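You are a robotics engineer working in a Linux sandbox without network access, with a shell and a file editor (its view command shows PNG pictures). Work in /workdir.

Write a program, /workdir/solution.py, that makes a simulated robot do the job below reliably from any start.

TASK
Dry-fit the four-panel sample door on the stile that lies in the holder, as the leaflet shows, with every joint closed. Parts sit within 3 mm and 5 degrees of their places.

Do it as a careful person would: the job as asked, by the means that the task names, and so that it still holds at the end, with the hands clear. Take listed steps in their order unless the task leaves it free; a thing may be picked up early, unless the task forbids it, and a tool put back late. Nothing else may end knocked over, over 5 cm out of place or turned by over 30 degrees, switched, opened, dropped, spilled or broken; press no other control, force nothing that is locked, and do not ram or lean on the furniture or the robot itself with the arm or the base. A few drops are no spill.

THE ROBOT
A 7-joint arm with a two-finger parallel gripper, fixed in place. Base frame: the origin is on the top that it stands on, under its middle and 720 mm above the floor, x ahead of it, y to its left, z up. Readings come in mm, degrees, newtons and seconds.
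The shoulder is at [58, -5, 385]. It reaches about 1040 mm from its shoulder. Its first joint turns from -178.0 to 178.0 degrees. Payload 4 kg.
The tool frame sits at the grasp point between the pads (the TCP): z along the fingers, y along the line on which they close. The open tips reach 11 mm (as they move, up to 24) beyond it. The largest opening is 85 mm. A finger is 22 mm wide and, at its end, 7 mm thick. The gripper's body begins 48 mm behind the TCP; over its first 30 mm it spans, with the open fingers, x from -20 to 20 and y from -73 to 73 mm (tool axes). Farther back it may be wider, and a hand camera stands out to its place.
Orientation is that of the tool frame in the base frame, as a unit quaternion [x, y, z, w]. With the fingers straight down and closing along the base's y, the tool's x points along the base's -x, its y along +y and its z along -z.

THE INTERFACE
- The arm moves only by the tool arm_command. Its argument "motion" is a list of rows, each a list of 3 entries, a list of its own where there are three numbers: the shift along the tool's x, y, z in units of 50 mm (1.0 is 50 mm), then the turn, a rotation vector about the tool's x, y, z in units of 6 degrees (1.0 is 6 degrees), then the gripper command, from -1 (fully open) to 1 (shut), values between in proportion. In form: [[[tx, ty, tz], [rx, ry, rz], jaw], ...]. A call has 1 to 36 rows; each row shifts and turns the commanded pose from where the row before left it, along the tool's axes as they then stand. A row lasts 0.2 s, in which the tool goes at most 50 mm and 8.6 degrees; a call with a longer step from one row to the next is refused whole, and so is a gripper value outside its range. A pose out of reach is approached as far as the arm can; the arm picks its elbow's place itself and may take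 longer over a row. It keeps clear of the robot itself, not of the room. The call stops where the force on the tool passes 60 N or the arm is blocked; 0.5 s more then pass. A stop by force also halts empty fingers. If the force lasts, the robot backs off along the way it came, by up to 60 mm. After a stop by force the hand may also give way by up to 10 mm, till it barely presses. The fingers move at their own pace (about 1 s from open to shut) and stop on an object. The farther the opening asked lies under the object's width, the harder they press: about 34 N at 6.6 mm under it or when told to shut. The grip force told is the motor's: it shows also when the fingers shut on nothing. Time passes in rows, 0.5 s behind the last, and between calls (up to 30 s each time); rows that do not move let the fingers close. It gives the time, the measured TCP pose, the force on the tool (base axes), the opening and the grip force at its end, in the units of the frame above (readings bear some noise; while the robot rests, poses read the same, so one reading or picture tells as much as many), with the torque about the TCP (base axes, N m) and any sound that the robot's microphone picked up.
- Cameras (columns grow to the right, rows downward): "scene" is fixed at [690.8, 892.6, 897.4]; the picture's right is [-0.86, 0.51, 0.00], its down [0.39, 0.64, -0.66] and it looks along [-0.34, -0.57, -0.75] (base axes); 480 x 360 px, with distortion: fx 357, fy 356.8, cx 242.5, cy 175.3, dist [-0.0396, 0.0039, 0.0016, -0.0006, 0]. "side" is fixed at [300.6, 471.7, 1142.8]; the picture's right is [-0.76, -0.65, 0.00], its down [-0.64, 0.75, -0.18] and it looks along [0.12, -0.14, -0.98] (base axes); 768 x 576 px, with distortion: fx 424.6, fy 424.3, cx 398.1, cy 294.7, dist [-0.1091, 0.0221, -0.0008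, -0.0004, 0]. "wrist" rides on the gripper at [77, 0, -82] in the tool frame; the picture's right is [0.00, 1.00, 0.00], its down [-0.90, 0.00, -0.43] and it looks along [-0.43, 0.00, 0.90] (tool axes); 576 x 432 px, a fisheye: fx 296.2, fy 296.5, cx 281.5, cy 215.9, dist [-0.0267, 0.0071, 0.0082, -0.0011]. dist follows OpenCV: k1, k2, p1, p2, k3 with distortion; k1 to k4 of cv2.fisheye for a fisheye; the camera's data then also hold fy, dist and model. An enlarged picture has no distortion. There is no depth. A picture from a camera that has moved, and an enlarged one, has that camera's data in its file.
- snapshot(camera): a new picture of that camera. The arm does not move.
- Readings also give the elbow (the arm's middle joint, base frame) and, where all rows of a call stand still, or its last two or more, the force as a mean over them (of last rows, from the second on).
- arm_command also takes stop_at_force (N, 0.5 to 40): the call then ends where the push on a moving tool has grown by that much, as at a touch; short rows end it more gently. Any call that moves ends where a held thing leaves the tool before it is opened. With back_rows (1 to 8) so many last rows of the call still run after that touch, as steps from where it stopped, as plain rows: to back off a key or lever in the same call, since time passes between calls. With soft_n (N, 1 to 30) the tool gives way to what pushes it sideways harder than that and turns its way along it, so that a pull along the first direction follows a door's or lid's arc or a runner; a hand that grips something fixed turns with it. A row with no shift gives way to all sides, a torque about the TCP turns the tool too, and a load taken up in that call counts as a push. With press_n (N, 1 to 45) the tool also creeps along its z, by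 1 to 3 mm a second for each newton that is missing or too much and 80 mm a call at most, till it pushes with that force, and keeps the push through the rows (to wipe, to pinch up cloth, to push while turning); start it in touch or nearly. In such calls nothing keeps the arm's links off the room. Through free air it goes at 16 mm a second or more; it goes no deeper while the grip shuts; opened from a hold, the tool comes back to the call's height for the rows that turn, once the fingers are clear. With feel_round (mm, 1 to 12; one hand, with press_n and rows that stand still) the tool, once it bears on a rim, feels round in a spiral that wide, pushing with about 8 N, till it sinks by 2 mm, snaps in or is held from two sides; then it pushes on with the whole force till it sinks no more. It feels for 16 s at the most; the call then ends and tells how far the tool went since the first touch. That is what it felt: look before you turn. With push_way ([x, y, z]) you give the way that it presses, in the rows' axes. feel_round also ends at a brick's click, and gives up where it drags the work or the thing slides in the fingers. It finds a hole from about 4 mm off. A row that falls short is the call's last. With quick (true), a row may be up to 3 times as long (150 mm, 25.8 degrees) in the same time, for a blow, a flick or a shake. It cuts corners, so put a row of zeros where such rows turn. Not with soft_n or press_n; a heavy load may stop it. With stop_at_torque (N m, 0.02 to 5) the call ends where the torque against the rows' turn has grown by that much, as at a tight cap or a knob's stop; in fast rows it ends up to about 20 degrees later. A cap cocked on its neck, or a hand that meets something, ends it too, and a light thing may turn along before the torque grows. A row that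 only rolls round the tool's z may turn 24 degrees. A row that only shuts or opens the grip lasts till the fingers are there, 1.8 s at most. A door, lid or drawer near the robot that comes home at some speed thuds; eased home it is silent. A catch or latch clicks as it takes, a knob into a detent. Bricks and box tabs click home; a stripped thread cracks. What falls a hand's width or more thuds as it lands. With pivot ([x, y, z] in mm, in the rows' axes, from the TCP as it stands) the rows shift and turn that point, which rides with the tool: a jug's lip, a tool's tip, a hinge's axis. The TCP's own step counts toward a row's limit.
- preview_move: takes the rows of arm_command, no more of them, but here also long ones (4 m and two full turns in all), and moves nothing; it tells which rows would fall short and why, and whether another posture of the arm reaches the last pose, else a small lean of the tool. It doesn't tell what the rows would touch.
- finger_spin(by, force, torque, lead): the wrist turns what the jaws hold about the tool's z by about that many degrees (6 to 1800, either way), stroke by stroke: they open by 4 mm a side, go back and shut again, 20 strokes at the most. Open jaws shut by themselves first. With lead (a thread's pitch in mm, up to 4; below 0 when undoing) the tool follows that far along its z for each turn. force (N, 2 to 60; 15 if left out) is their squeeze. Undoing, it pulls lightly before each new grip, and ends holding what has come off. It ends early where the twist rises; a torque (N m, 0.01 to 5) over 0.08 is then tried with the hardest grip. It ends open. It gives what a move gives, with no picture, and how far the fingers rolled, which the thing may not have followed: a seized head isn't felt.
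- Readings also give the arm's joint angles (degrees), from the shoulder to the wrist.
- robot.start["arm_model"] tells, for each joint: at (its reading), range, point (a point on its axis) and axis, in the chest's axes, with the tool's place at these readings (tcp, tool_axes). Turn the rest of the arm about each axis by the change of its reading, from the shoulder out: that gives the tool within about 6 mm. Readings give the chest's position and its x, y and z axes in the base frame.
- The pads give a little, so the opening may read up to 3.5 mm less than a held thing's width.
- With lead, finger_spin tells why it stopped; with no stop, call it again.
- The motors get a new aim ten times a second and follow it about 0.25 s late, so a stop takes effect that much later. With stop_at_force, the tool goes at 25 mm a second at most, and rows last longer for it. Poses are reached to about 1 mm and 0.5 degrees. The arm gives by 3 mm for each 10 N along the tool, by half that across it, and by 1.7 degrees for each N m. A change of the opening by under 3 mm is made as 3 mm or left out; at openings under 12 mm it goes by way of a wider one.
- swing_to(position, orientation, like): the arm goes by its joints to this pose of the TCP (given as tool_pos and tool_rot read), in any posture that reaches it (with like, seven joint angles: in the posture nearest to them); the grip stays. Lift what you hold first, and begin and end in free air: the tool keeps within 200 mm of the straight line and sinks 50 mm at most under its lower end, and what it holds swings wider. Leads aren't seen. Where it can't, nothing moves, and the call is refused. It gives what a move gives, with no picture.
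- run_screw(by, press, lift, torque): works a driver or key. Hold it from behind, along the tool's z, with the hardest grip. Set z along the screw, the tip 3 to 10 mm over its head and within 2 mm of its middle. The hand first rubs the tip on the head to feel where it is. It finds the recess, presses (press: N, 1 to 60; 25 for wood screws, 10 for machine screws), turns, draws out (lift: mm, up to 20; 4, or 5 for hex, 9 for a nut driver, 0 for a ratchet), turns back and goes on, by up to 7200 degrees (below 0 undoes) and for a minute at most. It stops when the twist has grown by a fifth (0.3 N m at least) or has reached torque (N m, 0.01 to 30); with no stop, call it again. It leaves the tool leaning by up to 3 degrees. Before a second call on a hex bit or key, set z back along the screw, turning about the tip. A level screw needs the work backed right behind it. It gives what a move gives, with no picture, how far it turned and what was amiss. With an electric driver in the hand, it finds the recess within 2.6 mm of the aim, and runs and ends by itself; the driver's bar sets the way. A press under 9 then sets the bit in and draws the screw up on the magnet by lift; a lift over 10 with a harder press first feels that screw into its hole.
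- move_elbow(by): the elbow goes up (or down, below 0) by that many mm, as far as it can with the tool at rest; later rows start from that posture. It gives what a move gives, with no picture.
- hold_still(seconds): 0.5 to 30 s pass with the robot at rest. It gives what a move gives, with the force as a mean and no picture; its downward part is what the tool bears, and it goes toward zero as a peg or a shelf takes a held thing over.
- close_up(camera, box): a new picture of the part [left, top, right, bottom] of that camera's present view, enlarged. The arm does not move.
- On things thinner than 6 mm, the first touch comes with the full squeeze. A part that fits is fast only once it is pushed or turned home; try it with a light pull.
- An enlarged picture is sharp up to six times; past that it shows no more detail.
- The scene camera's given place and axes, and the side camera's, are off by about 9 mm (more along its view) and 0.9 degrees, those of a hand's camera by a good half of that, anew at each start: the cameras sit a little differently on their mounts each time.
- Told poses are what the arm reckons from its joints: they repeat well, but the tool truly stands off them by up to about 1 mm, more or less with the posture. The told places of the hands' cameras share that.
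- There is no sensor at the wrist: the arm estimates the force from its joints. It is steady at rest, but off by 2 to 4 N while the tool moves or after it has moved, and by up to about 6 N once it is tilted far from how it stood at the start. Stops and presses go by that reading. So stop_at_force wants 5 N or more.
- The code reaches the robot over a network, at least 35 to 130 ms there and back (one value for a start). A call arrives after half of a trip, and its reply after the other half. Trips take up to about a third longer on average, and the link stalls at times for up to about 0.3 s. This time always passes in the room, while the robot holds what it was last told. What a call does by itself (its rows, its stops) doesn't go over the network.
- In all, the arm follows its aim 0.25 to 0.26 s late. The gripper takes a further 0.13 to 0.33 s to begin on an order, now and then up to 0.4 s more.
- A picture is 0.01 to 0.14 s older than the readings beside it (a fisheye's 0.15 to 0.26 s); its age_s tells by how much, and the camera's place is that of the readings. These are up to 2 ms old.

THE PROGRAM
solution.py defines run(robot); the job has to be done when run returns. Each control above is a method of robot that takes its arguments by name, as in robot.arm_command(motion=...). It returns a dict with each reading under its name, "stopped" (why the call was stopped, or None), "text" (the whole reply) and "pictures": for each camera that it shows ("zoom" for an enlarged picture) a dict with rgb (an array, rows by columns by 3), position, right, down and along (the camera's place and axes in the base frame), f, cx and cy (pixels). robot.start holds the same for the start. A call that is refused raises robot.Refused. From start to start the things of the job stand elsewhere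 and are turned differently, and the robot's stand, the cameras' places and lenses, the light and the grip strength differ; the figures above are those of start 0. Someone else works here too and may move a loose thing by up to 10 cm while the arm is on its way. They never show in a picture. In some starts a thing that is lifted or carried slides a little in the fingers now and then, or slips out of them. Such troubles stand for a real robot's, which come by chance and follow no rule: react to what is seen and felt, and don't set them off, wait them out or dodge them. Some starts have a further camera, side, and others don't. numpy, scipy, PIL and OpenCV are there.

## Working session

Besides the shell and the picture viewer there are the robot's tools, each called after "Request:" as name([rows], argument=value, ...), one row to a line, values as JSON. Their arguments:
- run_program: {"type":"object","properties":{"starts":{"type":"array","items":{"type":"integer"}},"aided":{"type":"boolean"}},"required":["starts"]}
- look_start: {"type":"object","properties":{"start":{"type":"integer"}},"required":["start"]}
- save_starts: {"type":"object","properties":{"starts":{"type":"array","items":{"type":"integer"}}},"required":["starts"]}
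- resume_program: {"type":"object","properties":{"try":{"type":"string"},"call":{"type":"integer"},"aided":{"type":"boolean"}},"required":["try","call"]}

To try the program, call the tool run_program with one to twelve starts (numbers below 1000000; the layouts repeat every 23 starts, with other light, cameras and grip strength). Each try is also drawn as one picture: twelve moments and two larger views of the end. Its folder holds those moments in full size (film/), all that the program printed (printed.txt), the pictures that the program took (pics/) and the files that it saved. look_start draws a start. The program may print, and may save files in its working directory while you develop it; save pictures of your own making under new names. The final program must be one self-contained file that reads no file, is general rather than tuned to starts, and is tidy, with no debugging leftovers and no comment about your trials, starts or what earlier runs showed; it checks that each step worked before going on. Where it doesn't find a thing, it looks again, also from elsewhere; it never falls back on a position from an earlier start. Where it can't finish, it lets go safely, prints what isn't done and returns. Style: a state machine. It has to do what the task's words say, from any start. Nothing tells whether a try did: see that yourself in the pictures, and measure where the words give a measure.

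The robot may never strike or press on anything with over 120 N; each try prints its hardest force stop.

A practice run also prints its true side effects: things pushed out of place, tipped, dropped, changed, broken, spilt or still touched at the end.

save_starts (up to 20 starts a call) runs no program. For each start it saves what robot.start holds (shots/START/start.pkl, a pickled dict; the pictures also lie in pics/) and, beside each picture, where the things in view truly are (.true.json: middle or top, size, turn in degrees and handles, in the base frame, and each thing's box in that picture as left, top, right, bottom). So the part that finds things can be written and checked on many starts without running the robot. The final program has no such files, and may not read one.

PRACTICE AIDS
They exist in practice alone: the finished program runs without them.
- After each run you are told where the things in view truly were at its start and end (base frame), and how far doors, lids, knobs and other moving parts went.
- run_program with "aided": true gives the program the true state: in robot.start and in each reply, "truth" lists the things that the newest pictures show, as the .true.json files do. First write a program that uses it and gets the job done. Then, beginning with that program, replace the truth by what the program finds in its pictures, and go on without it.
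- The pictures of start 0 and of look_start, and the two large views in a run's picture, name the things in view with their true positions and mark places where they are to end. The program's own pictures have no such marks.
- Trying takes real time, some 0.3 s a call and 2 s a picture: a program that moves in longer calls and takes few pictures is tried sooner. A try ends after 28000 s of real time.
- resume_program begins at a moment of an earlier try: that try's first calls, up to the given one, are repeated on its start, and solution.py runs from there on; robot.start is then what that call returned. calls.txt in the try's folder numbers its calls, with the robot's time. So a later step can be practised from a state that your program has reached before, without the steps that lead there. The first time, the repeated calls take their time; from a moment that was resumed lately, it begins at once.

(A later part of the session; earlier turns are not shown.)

View /tmp/a.png

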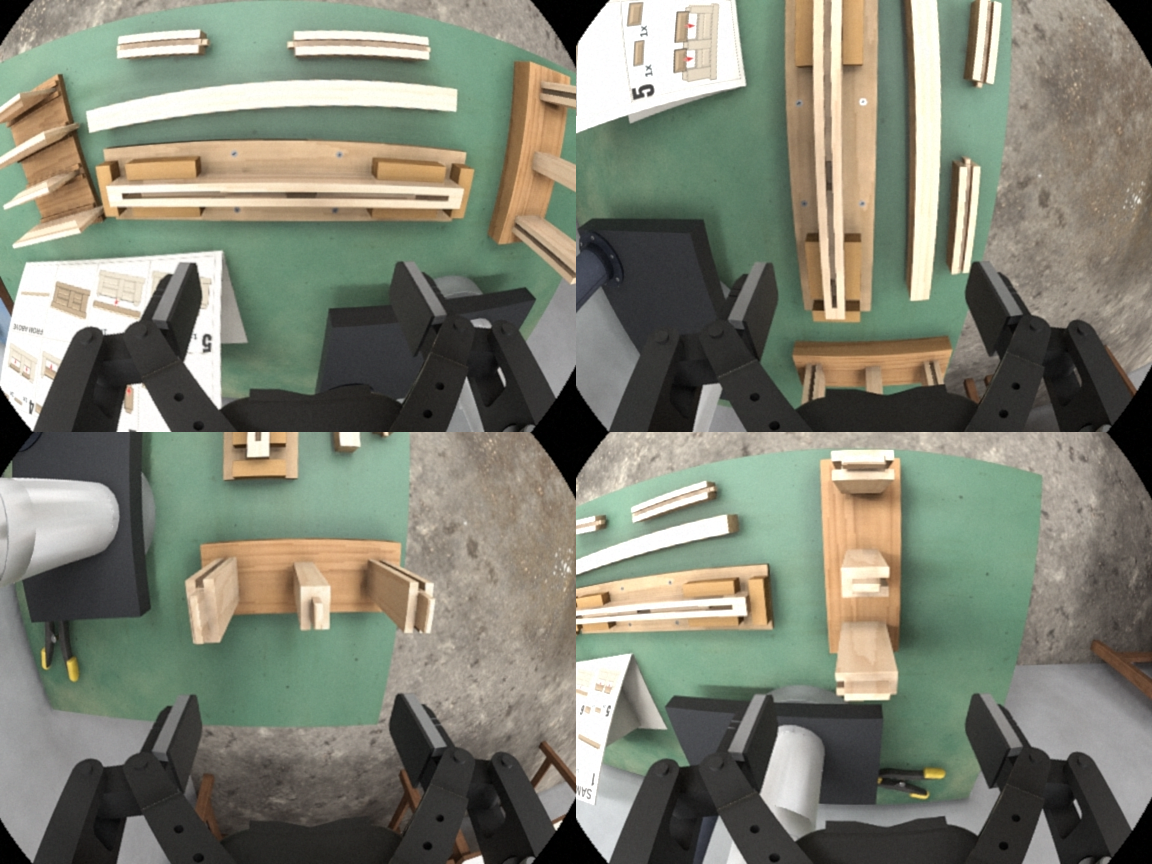

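```bash
cd /workdir; python3 -c "
from PIL import Image
import pickle, numpy as np
W=Image.new('RGB',(1920,1080))
for s in range(12):
    d=pickle.load(open(f'shots/{s}/start.pkl','rb'))
    print(s,d['tool_pos'],d['tool_rot'],d['chest position'],d['chest axes'][0],list(d['pictures']))
    for c,p in d['pictures'].items(): print('    ',c,p['rgb'].shape,p['position'],p['along'],p['f'],p['cx'],p['cy'],p.get('model'),p.get('dist'))
    m=Image.fromarray(d['pictures']['scene']['rgb']).resize((480,360))
    W.paste(m,((s%4)*480,(s//4)*360))
W.save('/tmp/a.png')"
```

```text
0 [541.3, 50.0, 309.2] [0.0, 1.0, 0.0, 0.001] [-0.0, 0.1, 384.9] [1.0, 0.0, 0.0] ['scene', 'wrist', 'side']
     scene (360, 480, 3) [690.8 892.6 897.4] [-0.3393 -0.566  -0.7513] 357.0 242.5 175.3 radial [-0.0396  0.0039  0.0016 -0.0006  0.    ]
     wrist (432, 576, 3) [464.6  50.2 390.5] [ 0.433   0.0028 -0.9013] 296.2 281.5 215.9 fisheye [-0.0267  0.0071  0.0082 -0.0011]
     side (576, 768, 3) [ 300.6  471.7 1142.8] [ 0.119 -0.14  -0.983] 424.6 398.1 294.7 radial [-0.1091  0.0221 -0.0008 -0.0004  0.    ]
1 [-27.7, 525.8, 275.7] [0.0, 1.0, 0.0, 0.0] [-0.0, -0.0, 384.9] [1.0, 0.0, 0.0] ['scene', 'wrist', 'side']
     scene (360, 480, 3) [532.7 789.2 968.7] [-0.2217 -0.4423 -0.869 ] 303.8 242.5 175.3 radial [-0.0396  0.0039  0.0016 -0.0006  0.    ]
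     wrist (432, 576, 3) [-104.2  526.3  356.8] [ 4.298e-01 -6.000e-04 -9.029e-01] 296.2 281.5 215.9 fisheye [-0.0267  0.0071  0.0082 -0.0011]
     side (576, 768, 3) [ 556.8  189.  1105. ] [-0.214   0.1247 -0.9688] 483.1 398.1 294.7 radial [-0.1091  0.0221 -0.0008 -0.0004  0.    ]
2 [469.8, -271.3, 361.8] [0.001, 1.0, 0.0, -0.001] [-0.0, -0.1, 384.7] [1.0, 0.0, 0.0] ['scene', 'wrist', 'side']
     scene (360, 480, 3) [1838.3  -61.7 1228.9] [-0.7969  0.0109 -0.604 ] 471.2 242.5 175.3 radial [-0.0396  0.0039  0.0016 -0.0006  0.    ]
     wrist (432, 576, 3) [ 392.9 -271.8  443.2] [ 0.4296 -0.001  -0.9031] 296.2 281.5 215.9 fisheye [-0.0267  0.0071  0.0082 -0.0011]
     side (576, 768, 3) [ 692.7 -380.3 1117. ] [-0.2676  0.2307 -0.9355] 592.0 398.1 294.7 radial [-0.1091  0.0221 -0.0008 -0.0004  0.    ]
3 [538.6, 72.8, 306.0] [0.0, 1.0, 0.0, 0.001] [-0.0, -0.1, 384.8] [1.0, 0.0, 0.0] ['scene', 'wrist', 'side']
     scene (360, 480, 3) [ 584.4 1049.2  750.5] [-0.2867 -0.725  -0.6262] 362.7 242.5 175.3 radial [-0.0396  0.0039  0.0016 -0.0006  0.    ]
     wrist (432, 576, 3) [461.8  72.1 387.4] [ 0.4325  0.     -0.9017] 296.2 281.5 215.9 fisheye [-0.0267  0.0071  0.0082 -0.0011]
     side (576, 768, 3) [ 719.   664.7 1409.3] [-0.2488 -0.2757 -0.9285] 716.3 398.1 294.7 radial [-0.1091  0.0221 -0.0008 -0.0004  0.    ]
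4 [-4.7, 460.5, 326.3] [0.0, 1.0, 0.001, 0.0] [-0.0, 0.1, 384.8] [1.0, 0.0, 0.0] ['scene', 'wrist', 'side']
     scene (360, 480, 3) [656.3 913.3 888.5] [-0.3583 -0.5903 -0.7233] 376.1 242.5 175.3 radial [-0.0396  0.0039  0.0016 -0.0006  0.    ]
     wrist (432, 576, 3) [-81.2 460.4 407.7] [ 0.4296  0.0016 -0.9031] 296.2 281.5 215.9 fisheye [-0.0267  0.0071  0.0082 -0.0011]
     side (576, 768, 3) [ 794.5  351.3 1451.8] [-0.3179 -0.0761 -0.9451] 699.0 398.1 294.7 radial [-0.1091  0.0221 -0.0008 -0.0004  0.    ]
5 [524.2, -143.7, 364.1] [0.0, 1.0, 0.0, 0.0] [0.0, -0.0, 384.7] [1.0, 0.0, 0.0] ['scene', 'wrist', 'side']
     scene (360, 480, 3) [ 418.4 -858.9  784.7] [-0.0594  0.7678 -0.6379] 366.6 242.5 175.3 radial [-0.0396  0.0039  0.0016 -0.0006  0.    ]
     wrist (432, 576, 3) [ 447.7 -144.   445. ] [ 4.309e-01  3.000e-04 -9.024e-01] 296.2 281.5 215.9 fisheye [-0.0267  0.0071  0.0082 -0.0011]
     side (576, 768, 3) [ 526.6  201.9 1450.3] [-0.0701 -0.2076 -0.9757] 626.3 398.1 294.7 radial [-0.1091  0.0221 -0.0008 -0.0004  0.    ]
6 [537.3, 183.6, 264.1] [0.0, 1.0, 0.0, 0.001] [-0.1, 0.1, 384.6] [1.0, 0.0, 0.0] ['scene', 'wrist', 'side']
     scene (360, 480, 3) [ 755.1 1020.8  732.5] [-0.4677 -0.6848 -0.5589] 376.7 242.5 175.3 radial [-0.0396  0.0039  0.0016 -0.0006  0.    ]
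     wrist (432, 576, 3) [459.6 183.2 345.4] [ 4.336e-01  2.000e-04 -9.011e-01] 296.2 281.5 215.9 fisheye [-0.0267  0.0071  0.0082 -0.0011]
     side (576, 768, 3) [ 217.6  397.1 1177.4] [ 0.15   -0.0335 -0.9881] 526.3 398.1 294.7 radial [-0.1091  0.0221 -0.0008 -0.0004  0.    ]
7 [450.9, -360.2, 264.4] [0.0, 1.0, 0.0, 0.0] [-0.0, 0.0, 384.7] [1.0, 0.0004, 0.0] ['scene', 'wrist', 'side']
     scene (360, 480, 3) [1124.7  155.1  779.3] [-0.7587 -0.1566 -0.6324] 402.2 242.5 175.3 radial [-0.0396  0.0039  0.0016 -0.0006  0.    ]
     wrist (432, 576, 3) [ 373.5 -360.7  345.6] [ 4.316e-01  4.000e-04 -9.021e-01] 296.2 281.5 215.9 fisheye [-0.0267  0.0071  0.0082 -0.0011]
     side (576, 768, 3) [ 664.6 -354.2 1104. ] [-0.2753  0.2044 -0.9394] 606.2 398.1 294.7 radial [-0.1091  0.0221 -0.0008 -0.0004  0.    ]
8 [-11.2, 493.4, 270.8] [0.001, 1.0, 0.0, 0.0] [0.1, -0.0, 384.7] [1.0, 0.0, 0.0] ['scene', 'wrist', 'side']
     scene (360, 480, 3) [ 797.5 -317.2  707. ] [-0.4951  0.6335 -0.5946] 413.6 242.5 175.3 radial [-0.0396  0.0039  0.0016 -0.0006  0.    ]
     wrist (432, 576, 3) [-88.7 493.8 352. ] [ 0.4313 -0.0016 -0.9022] 296.2 281.5 215.9 fisheye [-0.0267  0.0071  0.0082 -0.0011]
     side (576, 768, 3) [ 675.   512.5 1065.1] [-0.2612 -0.2203 -0.9398] 549.1 398.1 294.7 radial [-0.1091  0.0221 -0.0008 -0.0004  0.    ]
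9 [548.0, 267.7, 278.1] [0.0, 1.0, 0.0, 0.0] [0.1, -0.1, 384.8] [1.0, 0.0, 0.0] ['scene', 'wrist', 'side']
     scene (360, 480, 3) [ 636.3 1068.8  674.9] [-0.3501 -0.7656 -0.5398] 408.7 242.5 175.3 radial [-0.0396  0.0039  0.0016 -0.0006  0.    ]
     wrist (432, 576, 3) [471.7 268.1 359.2] [ 4.305e-01  3.000e-04 -9.026e-01] 296.2 281.5 215.9 fisheye [-0.0267  0.0071  0.0082 -0.0011]
     side (576, 768, 3) [ 611.7  334.  1158.2] [-0.2021 -0.0619 -0.9774] 588.9 398.1 294.7 radial [-0.1091  0.0221 -0.0008 -0.0004  0.    ]
10 [450.5, 328.2, 353.0] [0.0, 1.0, 0.0, -0.001] [0.1, -0.0, 384.9] [1.0, 0.0, 0.0] ['scene', 'wrist', 'side']
     scene (360, 480, 3) [ 742.3 -251.2  901.4] [-0.3647  0.4932 -0.7898] 340.6 242.5 175.3 radial [-0.0396  0.0039  0.0016 -0.0006  0.    ]
     wrist (432, 576, 3) [373.5 328.9 434.2] [ 0.4285 -0.001  -0.9036] 296.2 281.5 215.9 fisheye [-0.0267  0.0071  0.0082 -0.0011]
     side (576, 768, 3) [ 643.6  572.8 1461.5] [-0.1858 -0.1909 -0.9639] 692.1 398.1 294.7 radial [-0.1091  0.0221 -0.0008 -0.0004  0.    ]
11 [96.0, 449.8, 359.3] [0.0, 1.0, 0.0, 0.0] [-0.0, 0.0, 384.9] [1.0, 0.0, 0.0] ['scene', 'wrist', 'side']
     scene (360, 480, 3) [834.4 976.5 778.1] [-0.514  -0.6013 -0.6118] 377.5 242.5 175.3 radial [-0.0396  0.0039  0.0016 -0.0006  0.    ]
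     wrist (432, 576, 3) [ 19.3 450.2 440.3] [ 4.302e-01  2.000e-04 -9.027e-01] 296.2 281.5 215.9 fisheye [-0.0267  0.0071  0.0082 -0.0011]
     side (576, 768, 3) [ 685.2  166.5 1133.4] [-0.3057  0.1344 -0.9426] 566.6 398.1 294.7 radial [-0.1091  0.0221 -0.0008 -0.0004  0.    ]
```

View /tmp/a.png

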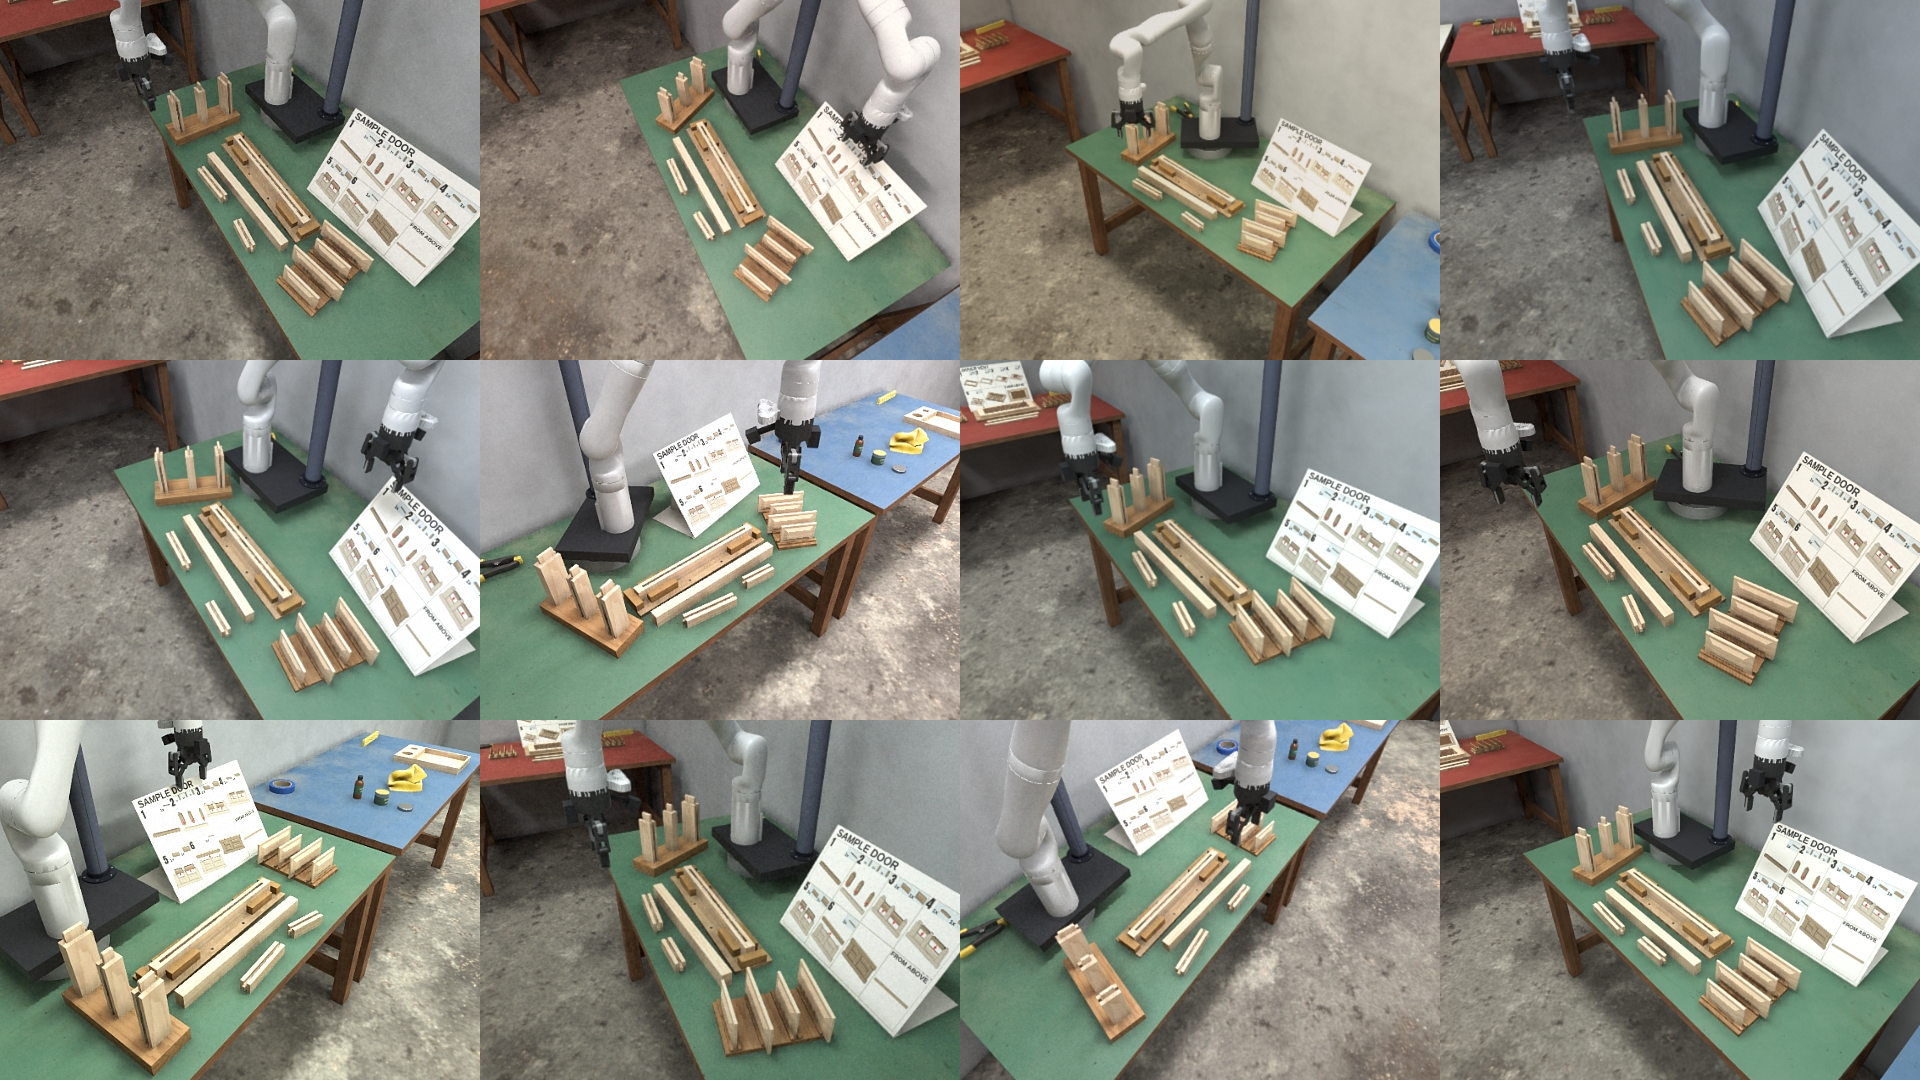

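```bash
cd /workdir; cat > solution.py <<'EOF'
import numpy as np
from scipy.spatial.transform import Rotation as Rot
CAMP=np.array([77,0,-82.]); A=np.radians(25.5)
CAMR=np.column_stack([[0,1,0],[-np.cos(A),0,-np.sin(A)],[-np.sin(A),0,np.cos(A)]])
def down(yaw):
    c,s=np.cos(np.radians(yaw)),np.sin(np.radians(yaw))
    x=np.array([c,s,0]);z=np.array([0,0,-1.]);y=np.cross(z,x)
    return np.column_stack([x,y,z])
def go(robot,p,R):
    r=robot.swing_to(position=list(map(float,p)),orientation=list(map(float,Rot.from_matrix(R).as_quat())))
    print(r['tool_pos'],r['joint angles'],r['stopped'])
    return r
def view(robot,target,yaw,pitch,dist):
    # camera sits on the yaw side, looks back at target; pitch = angle of view from vertical
    R=down(yaw)@Rot.from_euler('y',-(pitch-25.5),degrees=True).as_matrix()
    C=R@CAMR
    cam=np.array(target,float)-C[:,2]*dist
    p=cam-R@CAMP
    print('view',target,yaw,pitch,p.round(),C[:,2].round(2))
    go(robot,p,R)
def z(robot,w,h=None,cx=281,cy=216):
    h=h or w*0.75
    r=robot.close_up(camera='wrist',box=[cx-w/2,cy-h/2,cx+w/2,cy+h/2])
    p=r['pictures']['zoom']; print(r['text'],p['rgb'].shape,p['f'],p['cx'],p['cy'])
def run(robot):
    for y in (110,280,430):
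        view(robot,[265,y,52],0,0,230); z(robot,200)
    for y in (110,280,430):
        view(robot,[265,y,52],90,30,230); z(robot,200)
    go(robot,[300,200,330],down(90))
    for x,y in ((223,-103),(323,-99),(423,-96)):
        view(robot,[x,y,198],92,0,230); z(robot,100)
        view(robot,[x,y,180],92,50,260); z(robot,130)
    view(robot,[423,-96,170],2,50,260); z(robot,130)
    view(robot,[433,411,30],0,0,230); z(robot,170)
    view(robot,[433,411,20],0,50,230); z(robot,170)
    view(robot,[433,451,20],85,50,230); z(robot,90)
    view(robot,[395,632,83],11,0,230); z(robot,220)
    view(robot,[395,632,50],11,50,260); z(robot,220)
    view(robot,[336,621,50],101,50,330); z(robot,220)
EOF
```

```text
(no output)
```

Request:
run_program(starts=[0], aided=true)

```text
start 0: the program crashed; ended at 0 s after 1 calls; force stops 0; side effects: none; picture: runs/004_start0/film.png
truly, at the start (base frame, mm): door stile middle [368.0, 292.0, 20.0], turned 93.0 degrees; wide door rail middle [223.0, -103.0, 104.0], turned 92.0 degrees; lock rail middle [423.0, -96.0, 104.0], turned 92.0 degrees; narrow door rail middle [323.0, -99.0, 104.0], turned 92.0 degrees; short raised panel middle [395.0, 632.0, 47.0], turned 101.0 degrees; short raised panel middle [277.0, 609.0, 47.0], turned 101.0 degrees; short muntin middle [433.0, 411.0, 15.0], turned 85.0 degrees; long raised panel middle [336.0, 621.0, 47.0], turned 101.0 degrees; long raised panel middle [218.0, 597.0, 47.0], turned 101.0 degrees; long muntin middle [428.0, 190.0, 15.0], turned 95.0 degrees; door stile middle [265.0, 270.0, 32.0], turned 90.0 degrees; rail block middle [323.0, -99.0, 17.0], turned 92.0 degrees
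truly, at the end (base frame, mm): door stile middle [368.0, 292.0, 20.0], turned 93.0 degrees; wide door rail middle [223.0, -103.0, 104.0], turned 92.0 degrees; lock rail middle [423.0, -96.0, 104.0], turned 92.0 degrees; narrow door rail middle [323.0, -99.0, 104.0], turned 92.0 degrees; short raised panel middle [395.0, 632.0, 47.0], turned 101.0 degrees; short raised panel middle [277.0, 609.0, 47.0], turned 101.0 degrees; short muntin middle [433.0, 411.0, 15.0], turned 85.0 degrees; long raised panel middle [336.0, 621.0, 47.0], turned 101.0 degrees; long raised panel middle [218.0, 597.0, 47.0], turned 101.0 degrees; long muntin middle [428.0, 190.0, 15.0], turned 95.0 degrees; door stile middle [265.0, 270.0, 32.0], turned 90.0 degrees; rail block middle [323.0, -99.0, 17.0], turned 92.0 degrees
view [265, 110, 52] 0 0 [231. 110. 175.] [ 0.  0. -1.]
Traceback (most recent call last):
  File "solution.py", line 27, in run
    view(robot,[265,y,52],0,0,230); z(robot,200)
    ~~~~^^^^^^^^^^^^^^^^^^^^^^^^^^
  File "solution.py", line 20, in view
    go(robot,p,R)
    ~~^^^^^^^^^^^
  File "solution.py", line 10, in go
    r=robot.swing_to(position=list(map(float,p)),orientation=list(map(float,Rot.from_matrix(R).as_quat())))
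Refused: it found no way there; nothing moved
```

```bash
cd /workdir; mkdir -p dev; cat > dev/kin.py <<'EOF'
import numpy as np, pickle
from scipy.spatial.transform import Rotation as Rot
def rotv(a,t):
    K=np.array([[0,-a[2],a[1]],[a[2],0,-a[0]],[-a[1],a[0],0]])
    return np.eye(3)+np.sin(t)*K+(1-np.cos(t))*K@K
class Arm:
    def __init__(s,start):
        m=start['arm_model']; s.at=np.array(m['at']); s.rng=np.array(m['range'])
        o=np.array(start['chest position']); s.pt=np.array(m['point'])+o; s.ax=np.array(m['axis']); s.ax/=np.linalg.norm(s.ax,axis=1)[:,None]
        s.tcp=np.array(m['tcp'])+o; s.R=np.array(m['tool_axes']).T
    def fk(s,q):
        R=np.eye(3);t=np.zeros(3);P=[];A=[]
        for i in range(7):
            p=R@s.pt[i]+t;a=R@s.ax[i];P.append(p);A.append(a)
            Q=rotv(a,np.radians(q[i]-s.at[i]));R=Q@R;t=Q@(t-p)+p
        return R@s.tcp+t,R@s.R,np.array(P),np.array(A)
if __name__=='__main__':
    for k in (0,2):
        a=Arm(pickle.load(open(f'shots/{k}/start.pkl','rb')))
        np.set_printoptions(precision=3,suppress=True)
        print(a.rng)
        for x in a.fk(np.zeros(7)): print(x)
        print(a.fk([54.0, 19.2, 7.6, 115.9, -3.8, 45.2, -44.0])[:2])
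EOF
python3 dev/kin.py
python3 - <<'EOF'
s=open('/workdir/solution.py').read()
s=s.replace("""    r=robot.swing_to(position=list(map(float,p)),orientation=list(map(float,Rot.from_matrix(R).as_quat())))
""","""    try: r=robot.swing_to(position=list(map(float,p)),orientation=list(map(float,Rot.from_matrix(R).as_quat())))
    except robot.Refused as e:
        print('REFUSED',e); return None
""").replace("    go(robot,p,R)\ndef z","    return go(robot,p,R)\ndef z").replace("; z(robot"," and z(robot")
s=s.replace("view(robot,[265,y,52],0,0,230)","view(robot,[265,y,52],180,0,230)")
open('/workdir/solution.py','w').write(s)
EOF
```

```text
[[-175.  175.]
 [-126.  126.]
 [-175.  175.]
 [   2.  145.]
 [-175.  175.]
 [-117.  117.]
 [-175.  175.]]
[  59.941    1.704 1429.535]
[[-1. -0. -0.]
 [ 0. -1.  0.]
 [-0.  0.  1.]]
[[  60.       0.1    256.6  ]
 [  60.027   -5.266  384.9  ]
 [  59.978  -11.599  595.322]
 [  59.941   -5.187  805.697]
 [  59.936    1.191 1014.168]
 [  59.945    1.338 1120.034]
 [  59.931    1.601 1287.535]]
[[ 0.  0.  1.]
 [ 0.  1.  0.]
 [-0. -0. -1.]
 [ 0.  1. -0.]
 [-0. -0. -1.]
 [ 0.  1. -0.]
 [ 0. -0. -1.]]
(array([299.409, 270.292, 250.425]), array([[ 1.   ,  0.002, -0.003],
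       [ 0.002, -1.   ,  0.001],
       [-0.003, -0.001, -1.   ]]))
[[-175.  175.]
 [-126.  126.]
 [-175.  175.]
 [   2.  145.]
 [-175.  175.]
 [-117.  117.]
 [-175.  175.]]
[  59.959    1.369 1429.395]
[[-1. -0.  0.]
 [ 0. -1. -0.]
 [ 0. -0.  1.]]
[[  60.      -0.1    256.4  ]
 [  59.989   -5.512  384.7  ]
 [  59.971  -11.891  595.091]
 [  59.953   -5.51   805.519]
 [  60.012    0.938 1014.014]
 [  60.041    1.101 1119.895]
 [  60.03     1.299 1287.295]]
[[ 0.  0.  1.]
 [ 0.  1.  0.]
 [-0. -0. -1.]
 [ 0.  1. -0.]
 [-0.  0. -1.]
 [ 0.  1.  0.]
 [-0.  0. -1.]]
(array([299.562, 270.001, 250.142]), array([[ 1.   ,  0.002, -0.003],
       [ 0.002, -1.   ,  0.001],
       [-0.003, -0.001, -1.   ]]))
```

Request:
run_program(starts=[0], aided=true)

```text
start 0: the program ran to its end; ended at 57 s after 36 calls; force stops 0; side effects: none; picture: runs/005_start0/film.png
truly, at the start (base frame, mm): door stile middle [368.0, 292.0, 20.0], turned 93.0 degrees; wide door rail middle [223.0, -103.0, 104.0], turned 92.0 degrees; lock rail middle [423.0, -96.0, 104.0], turned 92.0 degrees; narrow door rail middle [323.0, -99.0, 104.0], turned 92.0 degrees; short raised panel middle [395.0, 632.0, 47.0], turned 101.0 degrees; short raised panel middle [277.0, 609.0, 47.0], turned 101.0 degrees; short muntin middle [433.0, 411.0, 15.0], turned 85.0 degrees; long raised panel middle [336.0, 621.0, 47.0], turned 101.0 degrees; long raised panel middle [218.0, 597.0, 47.0], turned 101.0 degrees; long muntin middle [428.0, 190.0, 15.0], turned 95.0 degrees; door stile middle [265.0, 270.0, 32.0], turned 90.0 degrees; rail block middle [323.0, -99.0, 17.0], turned 92.0 degrees
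truly, at the end (base frame, mm): door stile middle [368.0, 292.0, 20.0], turned 93.0 degrees; wide door rail middle [223.0, -103.0, 104.0], turned 92.0 degrees; lock rail middle [423.0, -96.0, 104.0], turned 92.0 degrees; narrow door rail middle [323.0, -99.0, 104.0], turned 92.0 degrees; short raised panel middle [395.0, 632.0, 47.0], turned 101.0 degrees; short raised panel middle [277.0, 609.0, 47.0], turned 101.0 degrees; short muntin middle [433.0, 411.0, 15.0], turned 85.0 degrees; long raised panel middle [336.0, 621.0, 47.0], turned 101.0 degrees; long raised panel middle [218.0, 597.0, 47.0], turned 101.0 degrees; long muntin middle [428.0, 190.0, 15.0], turned 95.0 degrees; door stile middle [265.0, 270.0, 32.0], turned 90.0 degrees; panel stand middle [306.0, 615.0, 10.0], turned 101.0 degrees; leaflet middle [45.0, 552.0, 133.0], turned 97.0 degrees
[299.4, 199.9, 330.4] [31.9, 6.2, -8.3, 115.1, 0.8, 58.7, 49.4] None
view [223, -103, 198] 92 0 [ 224. -137.  321.] [-0.  0. -1.]
[224.2, -137.1, 320.4] [67.6, -63.4, 68.9, 120.4, 31.8, 87.7, 77.9] None
5.67 times; it has an f, cx and cy of its own (576, 576, 3) 1678.7 290.8 287.0
view [223, -103, 180] 92 50 [220.  -8. 304.] [ 0.03 -0.77 -0.64]
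[219.1, -8.1, 304.0] [45.7, -4.3, 7.8, 138.3, 22.7, 62.9, 40.5] None
4.31 times; it has an f, cx and cy of its own (576, 576, 3) 1276.5 290.1 287.2
view [323, -99, 198] 92 0 [ 324. -133.  321.] [-0.  0. -1.]
[324.3, -133.0, 320.9] [85.6, -66.8, 72.5, 110.6, 37.9, 88.0, 69.2] None
5.67 times; it has an f, cx and cy of its own (576, 576, 3) 1678.7 290.8 287.0
view [323, -99, 180] 92 50 [320.  -4. 304.] [ 0.03 -0.77 -0.64]
[319.7, -3.8, 304.3] [30.0, 7.5, 4.6, 125.9, 25.7, 59.5, 51.1] None
4.31 times; it has an f, cx and cy of its own (576, 576, 3) 1276.5 290.1 287.2
view [423, -96, 198] 92 0 [ 424. -130.  321.] [-0.  0. -1.]
[424.6, -130.1, 321.0] [-47.7, 27.5, -18.1, 94.4, -13.3, 74.0, 128.0] None
5.67 times; it has an f, cx and cy of its own (576, 576, 3) 1678.7 290.8 287.0
view [423, -96, 180] 92 50 [420.  -1. 304.] [ 0.03 -0.77 -0.64]
[419.2, -0.5, 304.7] [19.3, 18.4, -0.3, 110.6, 26.8, 61.6, 57.1] None
4.31 times; it has an f, cx and cy of its own (576, 576, 3) 1276.5 290.1 287.2
view [423, -96, 170] 2 50 [518. -93. 294.] [-0.77 -0.03 -0.64]
[518.4, -93.2, 293.6] [-5.7, 45.2, 6.4, 64.7, 0.9, 94.4, 13.0] None
4.31 times; it has an f, cx and cy of its own (576, 576, 3) 1276.5 290.1 287.2
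view [433, 411, 30] 0 0 [399. 411. 153.] [ 0.  0. -1.]
[398.6, 410.8, 152.9] [82.9, 45.5, 29.9, 104.4, 5.4, 22.2, -68.0] None
3.23 times; it has an f, cx and cy of its own (576, 576, 3) 956.4 289.5 287.6
view [433, 411, 20] 0 50 [505. 411. 125.] [-0.77  0.   -0.64]
[505.1, 411.0, 125.0] [34.4, 74.4, -4.3, 32.8, -10.1, 92.7, -35.0] None
3.23 times; it has an f, cx and cy of its own (576, 576, 3) 956.4 289.5 287.6
view [433, 451, 20] 85 50 [439. 523. 125.] [-0.07 -0.76 -0.64]
REFUSED it found no way there; nothing moved
view [395, 632, 83] 11 0 [361. 625. 206.] [ 0.  0. -1.]
[361.2, 625.2, 205.8] [76.1, 54.6, 4.4, 62.5, 24.2, 53.3, -75.8] None
2.41 times; it has an f, cx and cy of its own (576, 576, 3) 714.2 289.2 287.5
view [395, 632, 50] 11 50 [488. 650. 174.] [-0.75 -0.15 -0.64]
REFUSED it found no way there; nothing moved
view [336, 621, 50] 101 50 [308. 767. 219.] [ 0.15 -0.75 -0.64]
REFUSED it found no way there; nothing moved
```

```bash
cd /workdir; cat > dev/mont.py <<'EOF'
import sys
from PIL import Image, ImageDraw
cols=int(sys.argv[1]); fs=sys.argv[2:]
ims=[Image.open(f) for f in fs]
w=max(m.width for m in ims);h=max(m.height for m in ims)
W=Image.new('RGB',(w*cols,h*((len(ims)+cols-1)//cols)))
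for i,m in enumerate(ims):
    W.paste(m,((i%cols)*w,(i//cols)*h)); ImageDraw.Draw(W).text(((i%cols)*w+3,(i//cols)*h+3),fs[i].split('/')[-1],fill=(255,255,0))
W.save('/tmp/a.png')
EOF
cat runs/005_start0/printed.txt | head -24; ls runs/005_start0/pics/*zoom.png; python3 dev/mont.py 3 $(ls runs/005_start0/pics/*zoom.png | head -6)
```

```text
view [265, 110, 52] 180 0 [299. 110. 175.] [-0.  0. -1.]
[298.8, 110.0, 175.1] [-15.1, 45.0, -46.8, 116.0, 23.1, 56.7, 134.1] None
2.69 times; it has an f, cx and cy of its own (576, 576, 3) 797.8 289.2 287.6
view [265, 280, 52] 180 0 [299. 280. 175.] [-0.  0. -1.]
[298.8, 280.9, 174.9] [6.8, 53.5, -51.0, 100.1, 22.5, 61.3, 116.0] None
2.69 times; it has an f, cx and cy of its own (576, 576, 3) 797.8 289.2 287.6
view [265, 430, 52] 180 0 [299. 430. 175.] [-0.  0. -1.]
[299.3, 430.1, 174.4] [29.1, 57.8, -39.8, 77.3, 12.4, 67.9, 116.0] None
2.69 times; it has an f, cx and cy of its own (576, 576, 3) 797.8 289.2 287.6
view [265, 110, 52] 90 30 [265. 142. 175.] [-0.   -0.5  -0.87]
[265.0, 141.7, 175.4] [41.3, 20.9, 3.3, 138.2, 5.7, 23.7, 46.6] None
2.69 times; it has an f, cx and cy of its own (576, 576, 3) 797.8 289.2 287.6
view [265, 280, 52] 90 30 [265. 312. 175.] [-0.   -0.5  -0.87]
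[264.8, 312.4, 174.9] [59.1, 31.2, 0.8, 114.8, 3.3, 37.8, 29.0] None
2.69 times; it has an f, cx and cy of its own (576, 576, 3) 797.8 289.2 287.6
view [265, 430, 52] 90 30 [265. 462. 175.] [-0.   -0.5  -0.87]
[264.4, 461.4, 174.8] [66.9, 43.6, -0.3, 87.4, 2.6, 53.2, 21.4] None
2.69 times; it has an f, cx and cy of its own (576, 576, 3) 797.8 289.2 287.6
[299.4, 199.9, 330.4] [31.9, 6.2, -8.3, 115.1, 0.8, 58.7, 49.4] None
view [223, -103, 198] 92 0 [ 224. -137.  321.] [-0.  0. -1.]
[224.2, -137.1, 320.4] [67.6, -63.4, 68.9, 120.4, 31.8, 87.7, 77.9] None
5.67 times; it has an f, cx and cy of its own (576, 576, 3) 1678.7 290.8 287.0
view [223, -103, 180] 92 50 [220.  -8. 304.] [ 0.03 -0.77 -0.64]
[219.1, -8.1, 304.0] [45.7, -4.3, 7.8, 138.3, 22.7, 62.9, 40.5] None
runs/005_start0/pics/002_zoom.png
runs/005_start0/pics/004_zoom.png
runs/005_start0/pics/007_zoom.png
runs/005_start0/pics/009_zoom.png
runs/005_start0/pics/012_zoom.png
runs/005_start0/pics/014_zoom.png
runs/005_start0/pics/018_zoom.png
runs/005_start0/pics/020_zoom.png
runs/005_start0/pics/023_zoom.png
runs/005_start0/pics/025_zoom.png
runs/005_start0/pics/028_zoom.png
runs/005_start0/pics/030_zoom.png
runs/005_start0/pics/033_zoom.png
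runs/005_start0/pics/035_zoom.png
runs/005_start0/pics/038_zoom.png
runs/005_start0/pics/041_zoom.png
```

View /tmp/a.png

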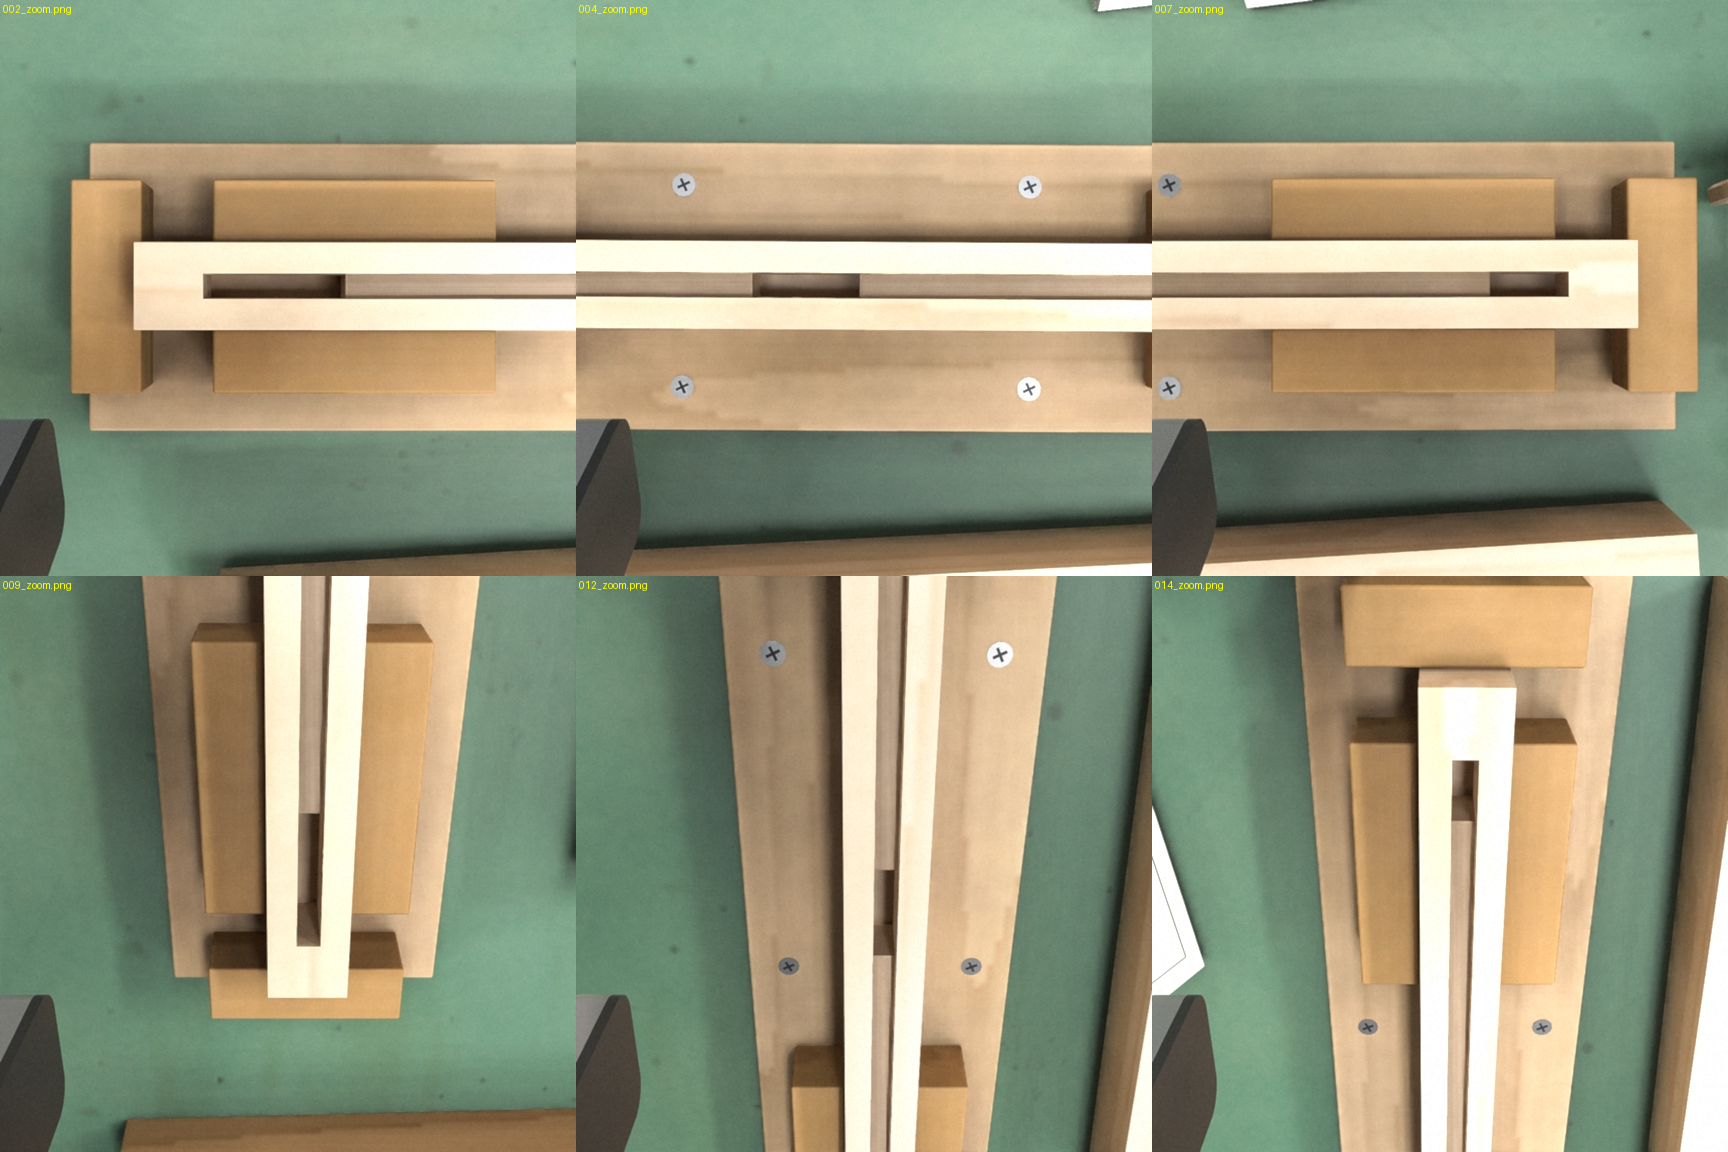

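```bash
cd /workdir; python3 dev/mont.py 3 $(ls runs/005_start0/pics/*zoom.png | tail -n +7 | head -6); cp /tmp/a.png /tmp/b.png;  python3 dev/mont.py 2 $(ls runs/005_start0/pics/*zoom.png | tail -n 4)
```

```text
(no output)
```

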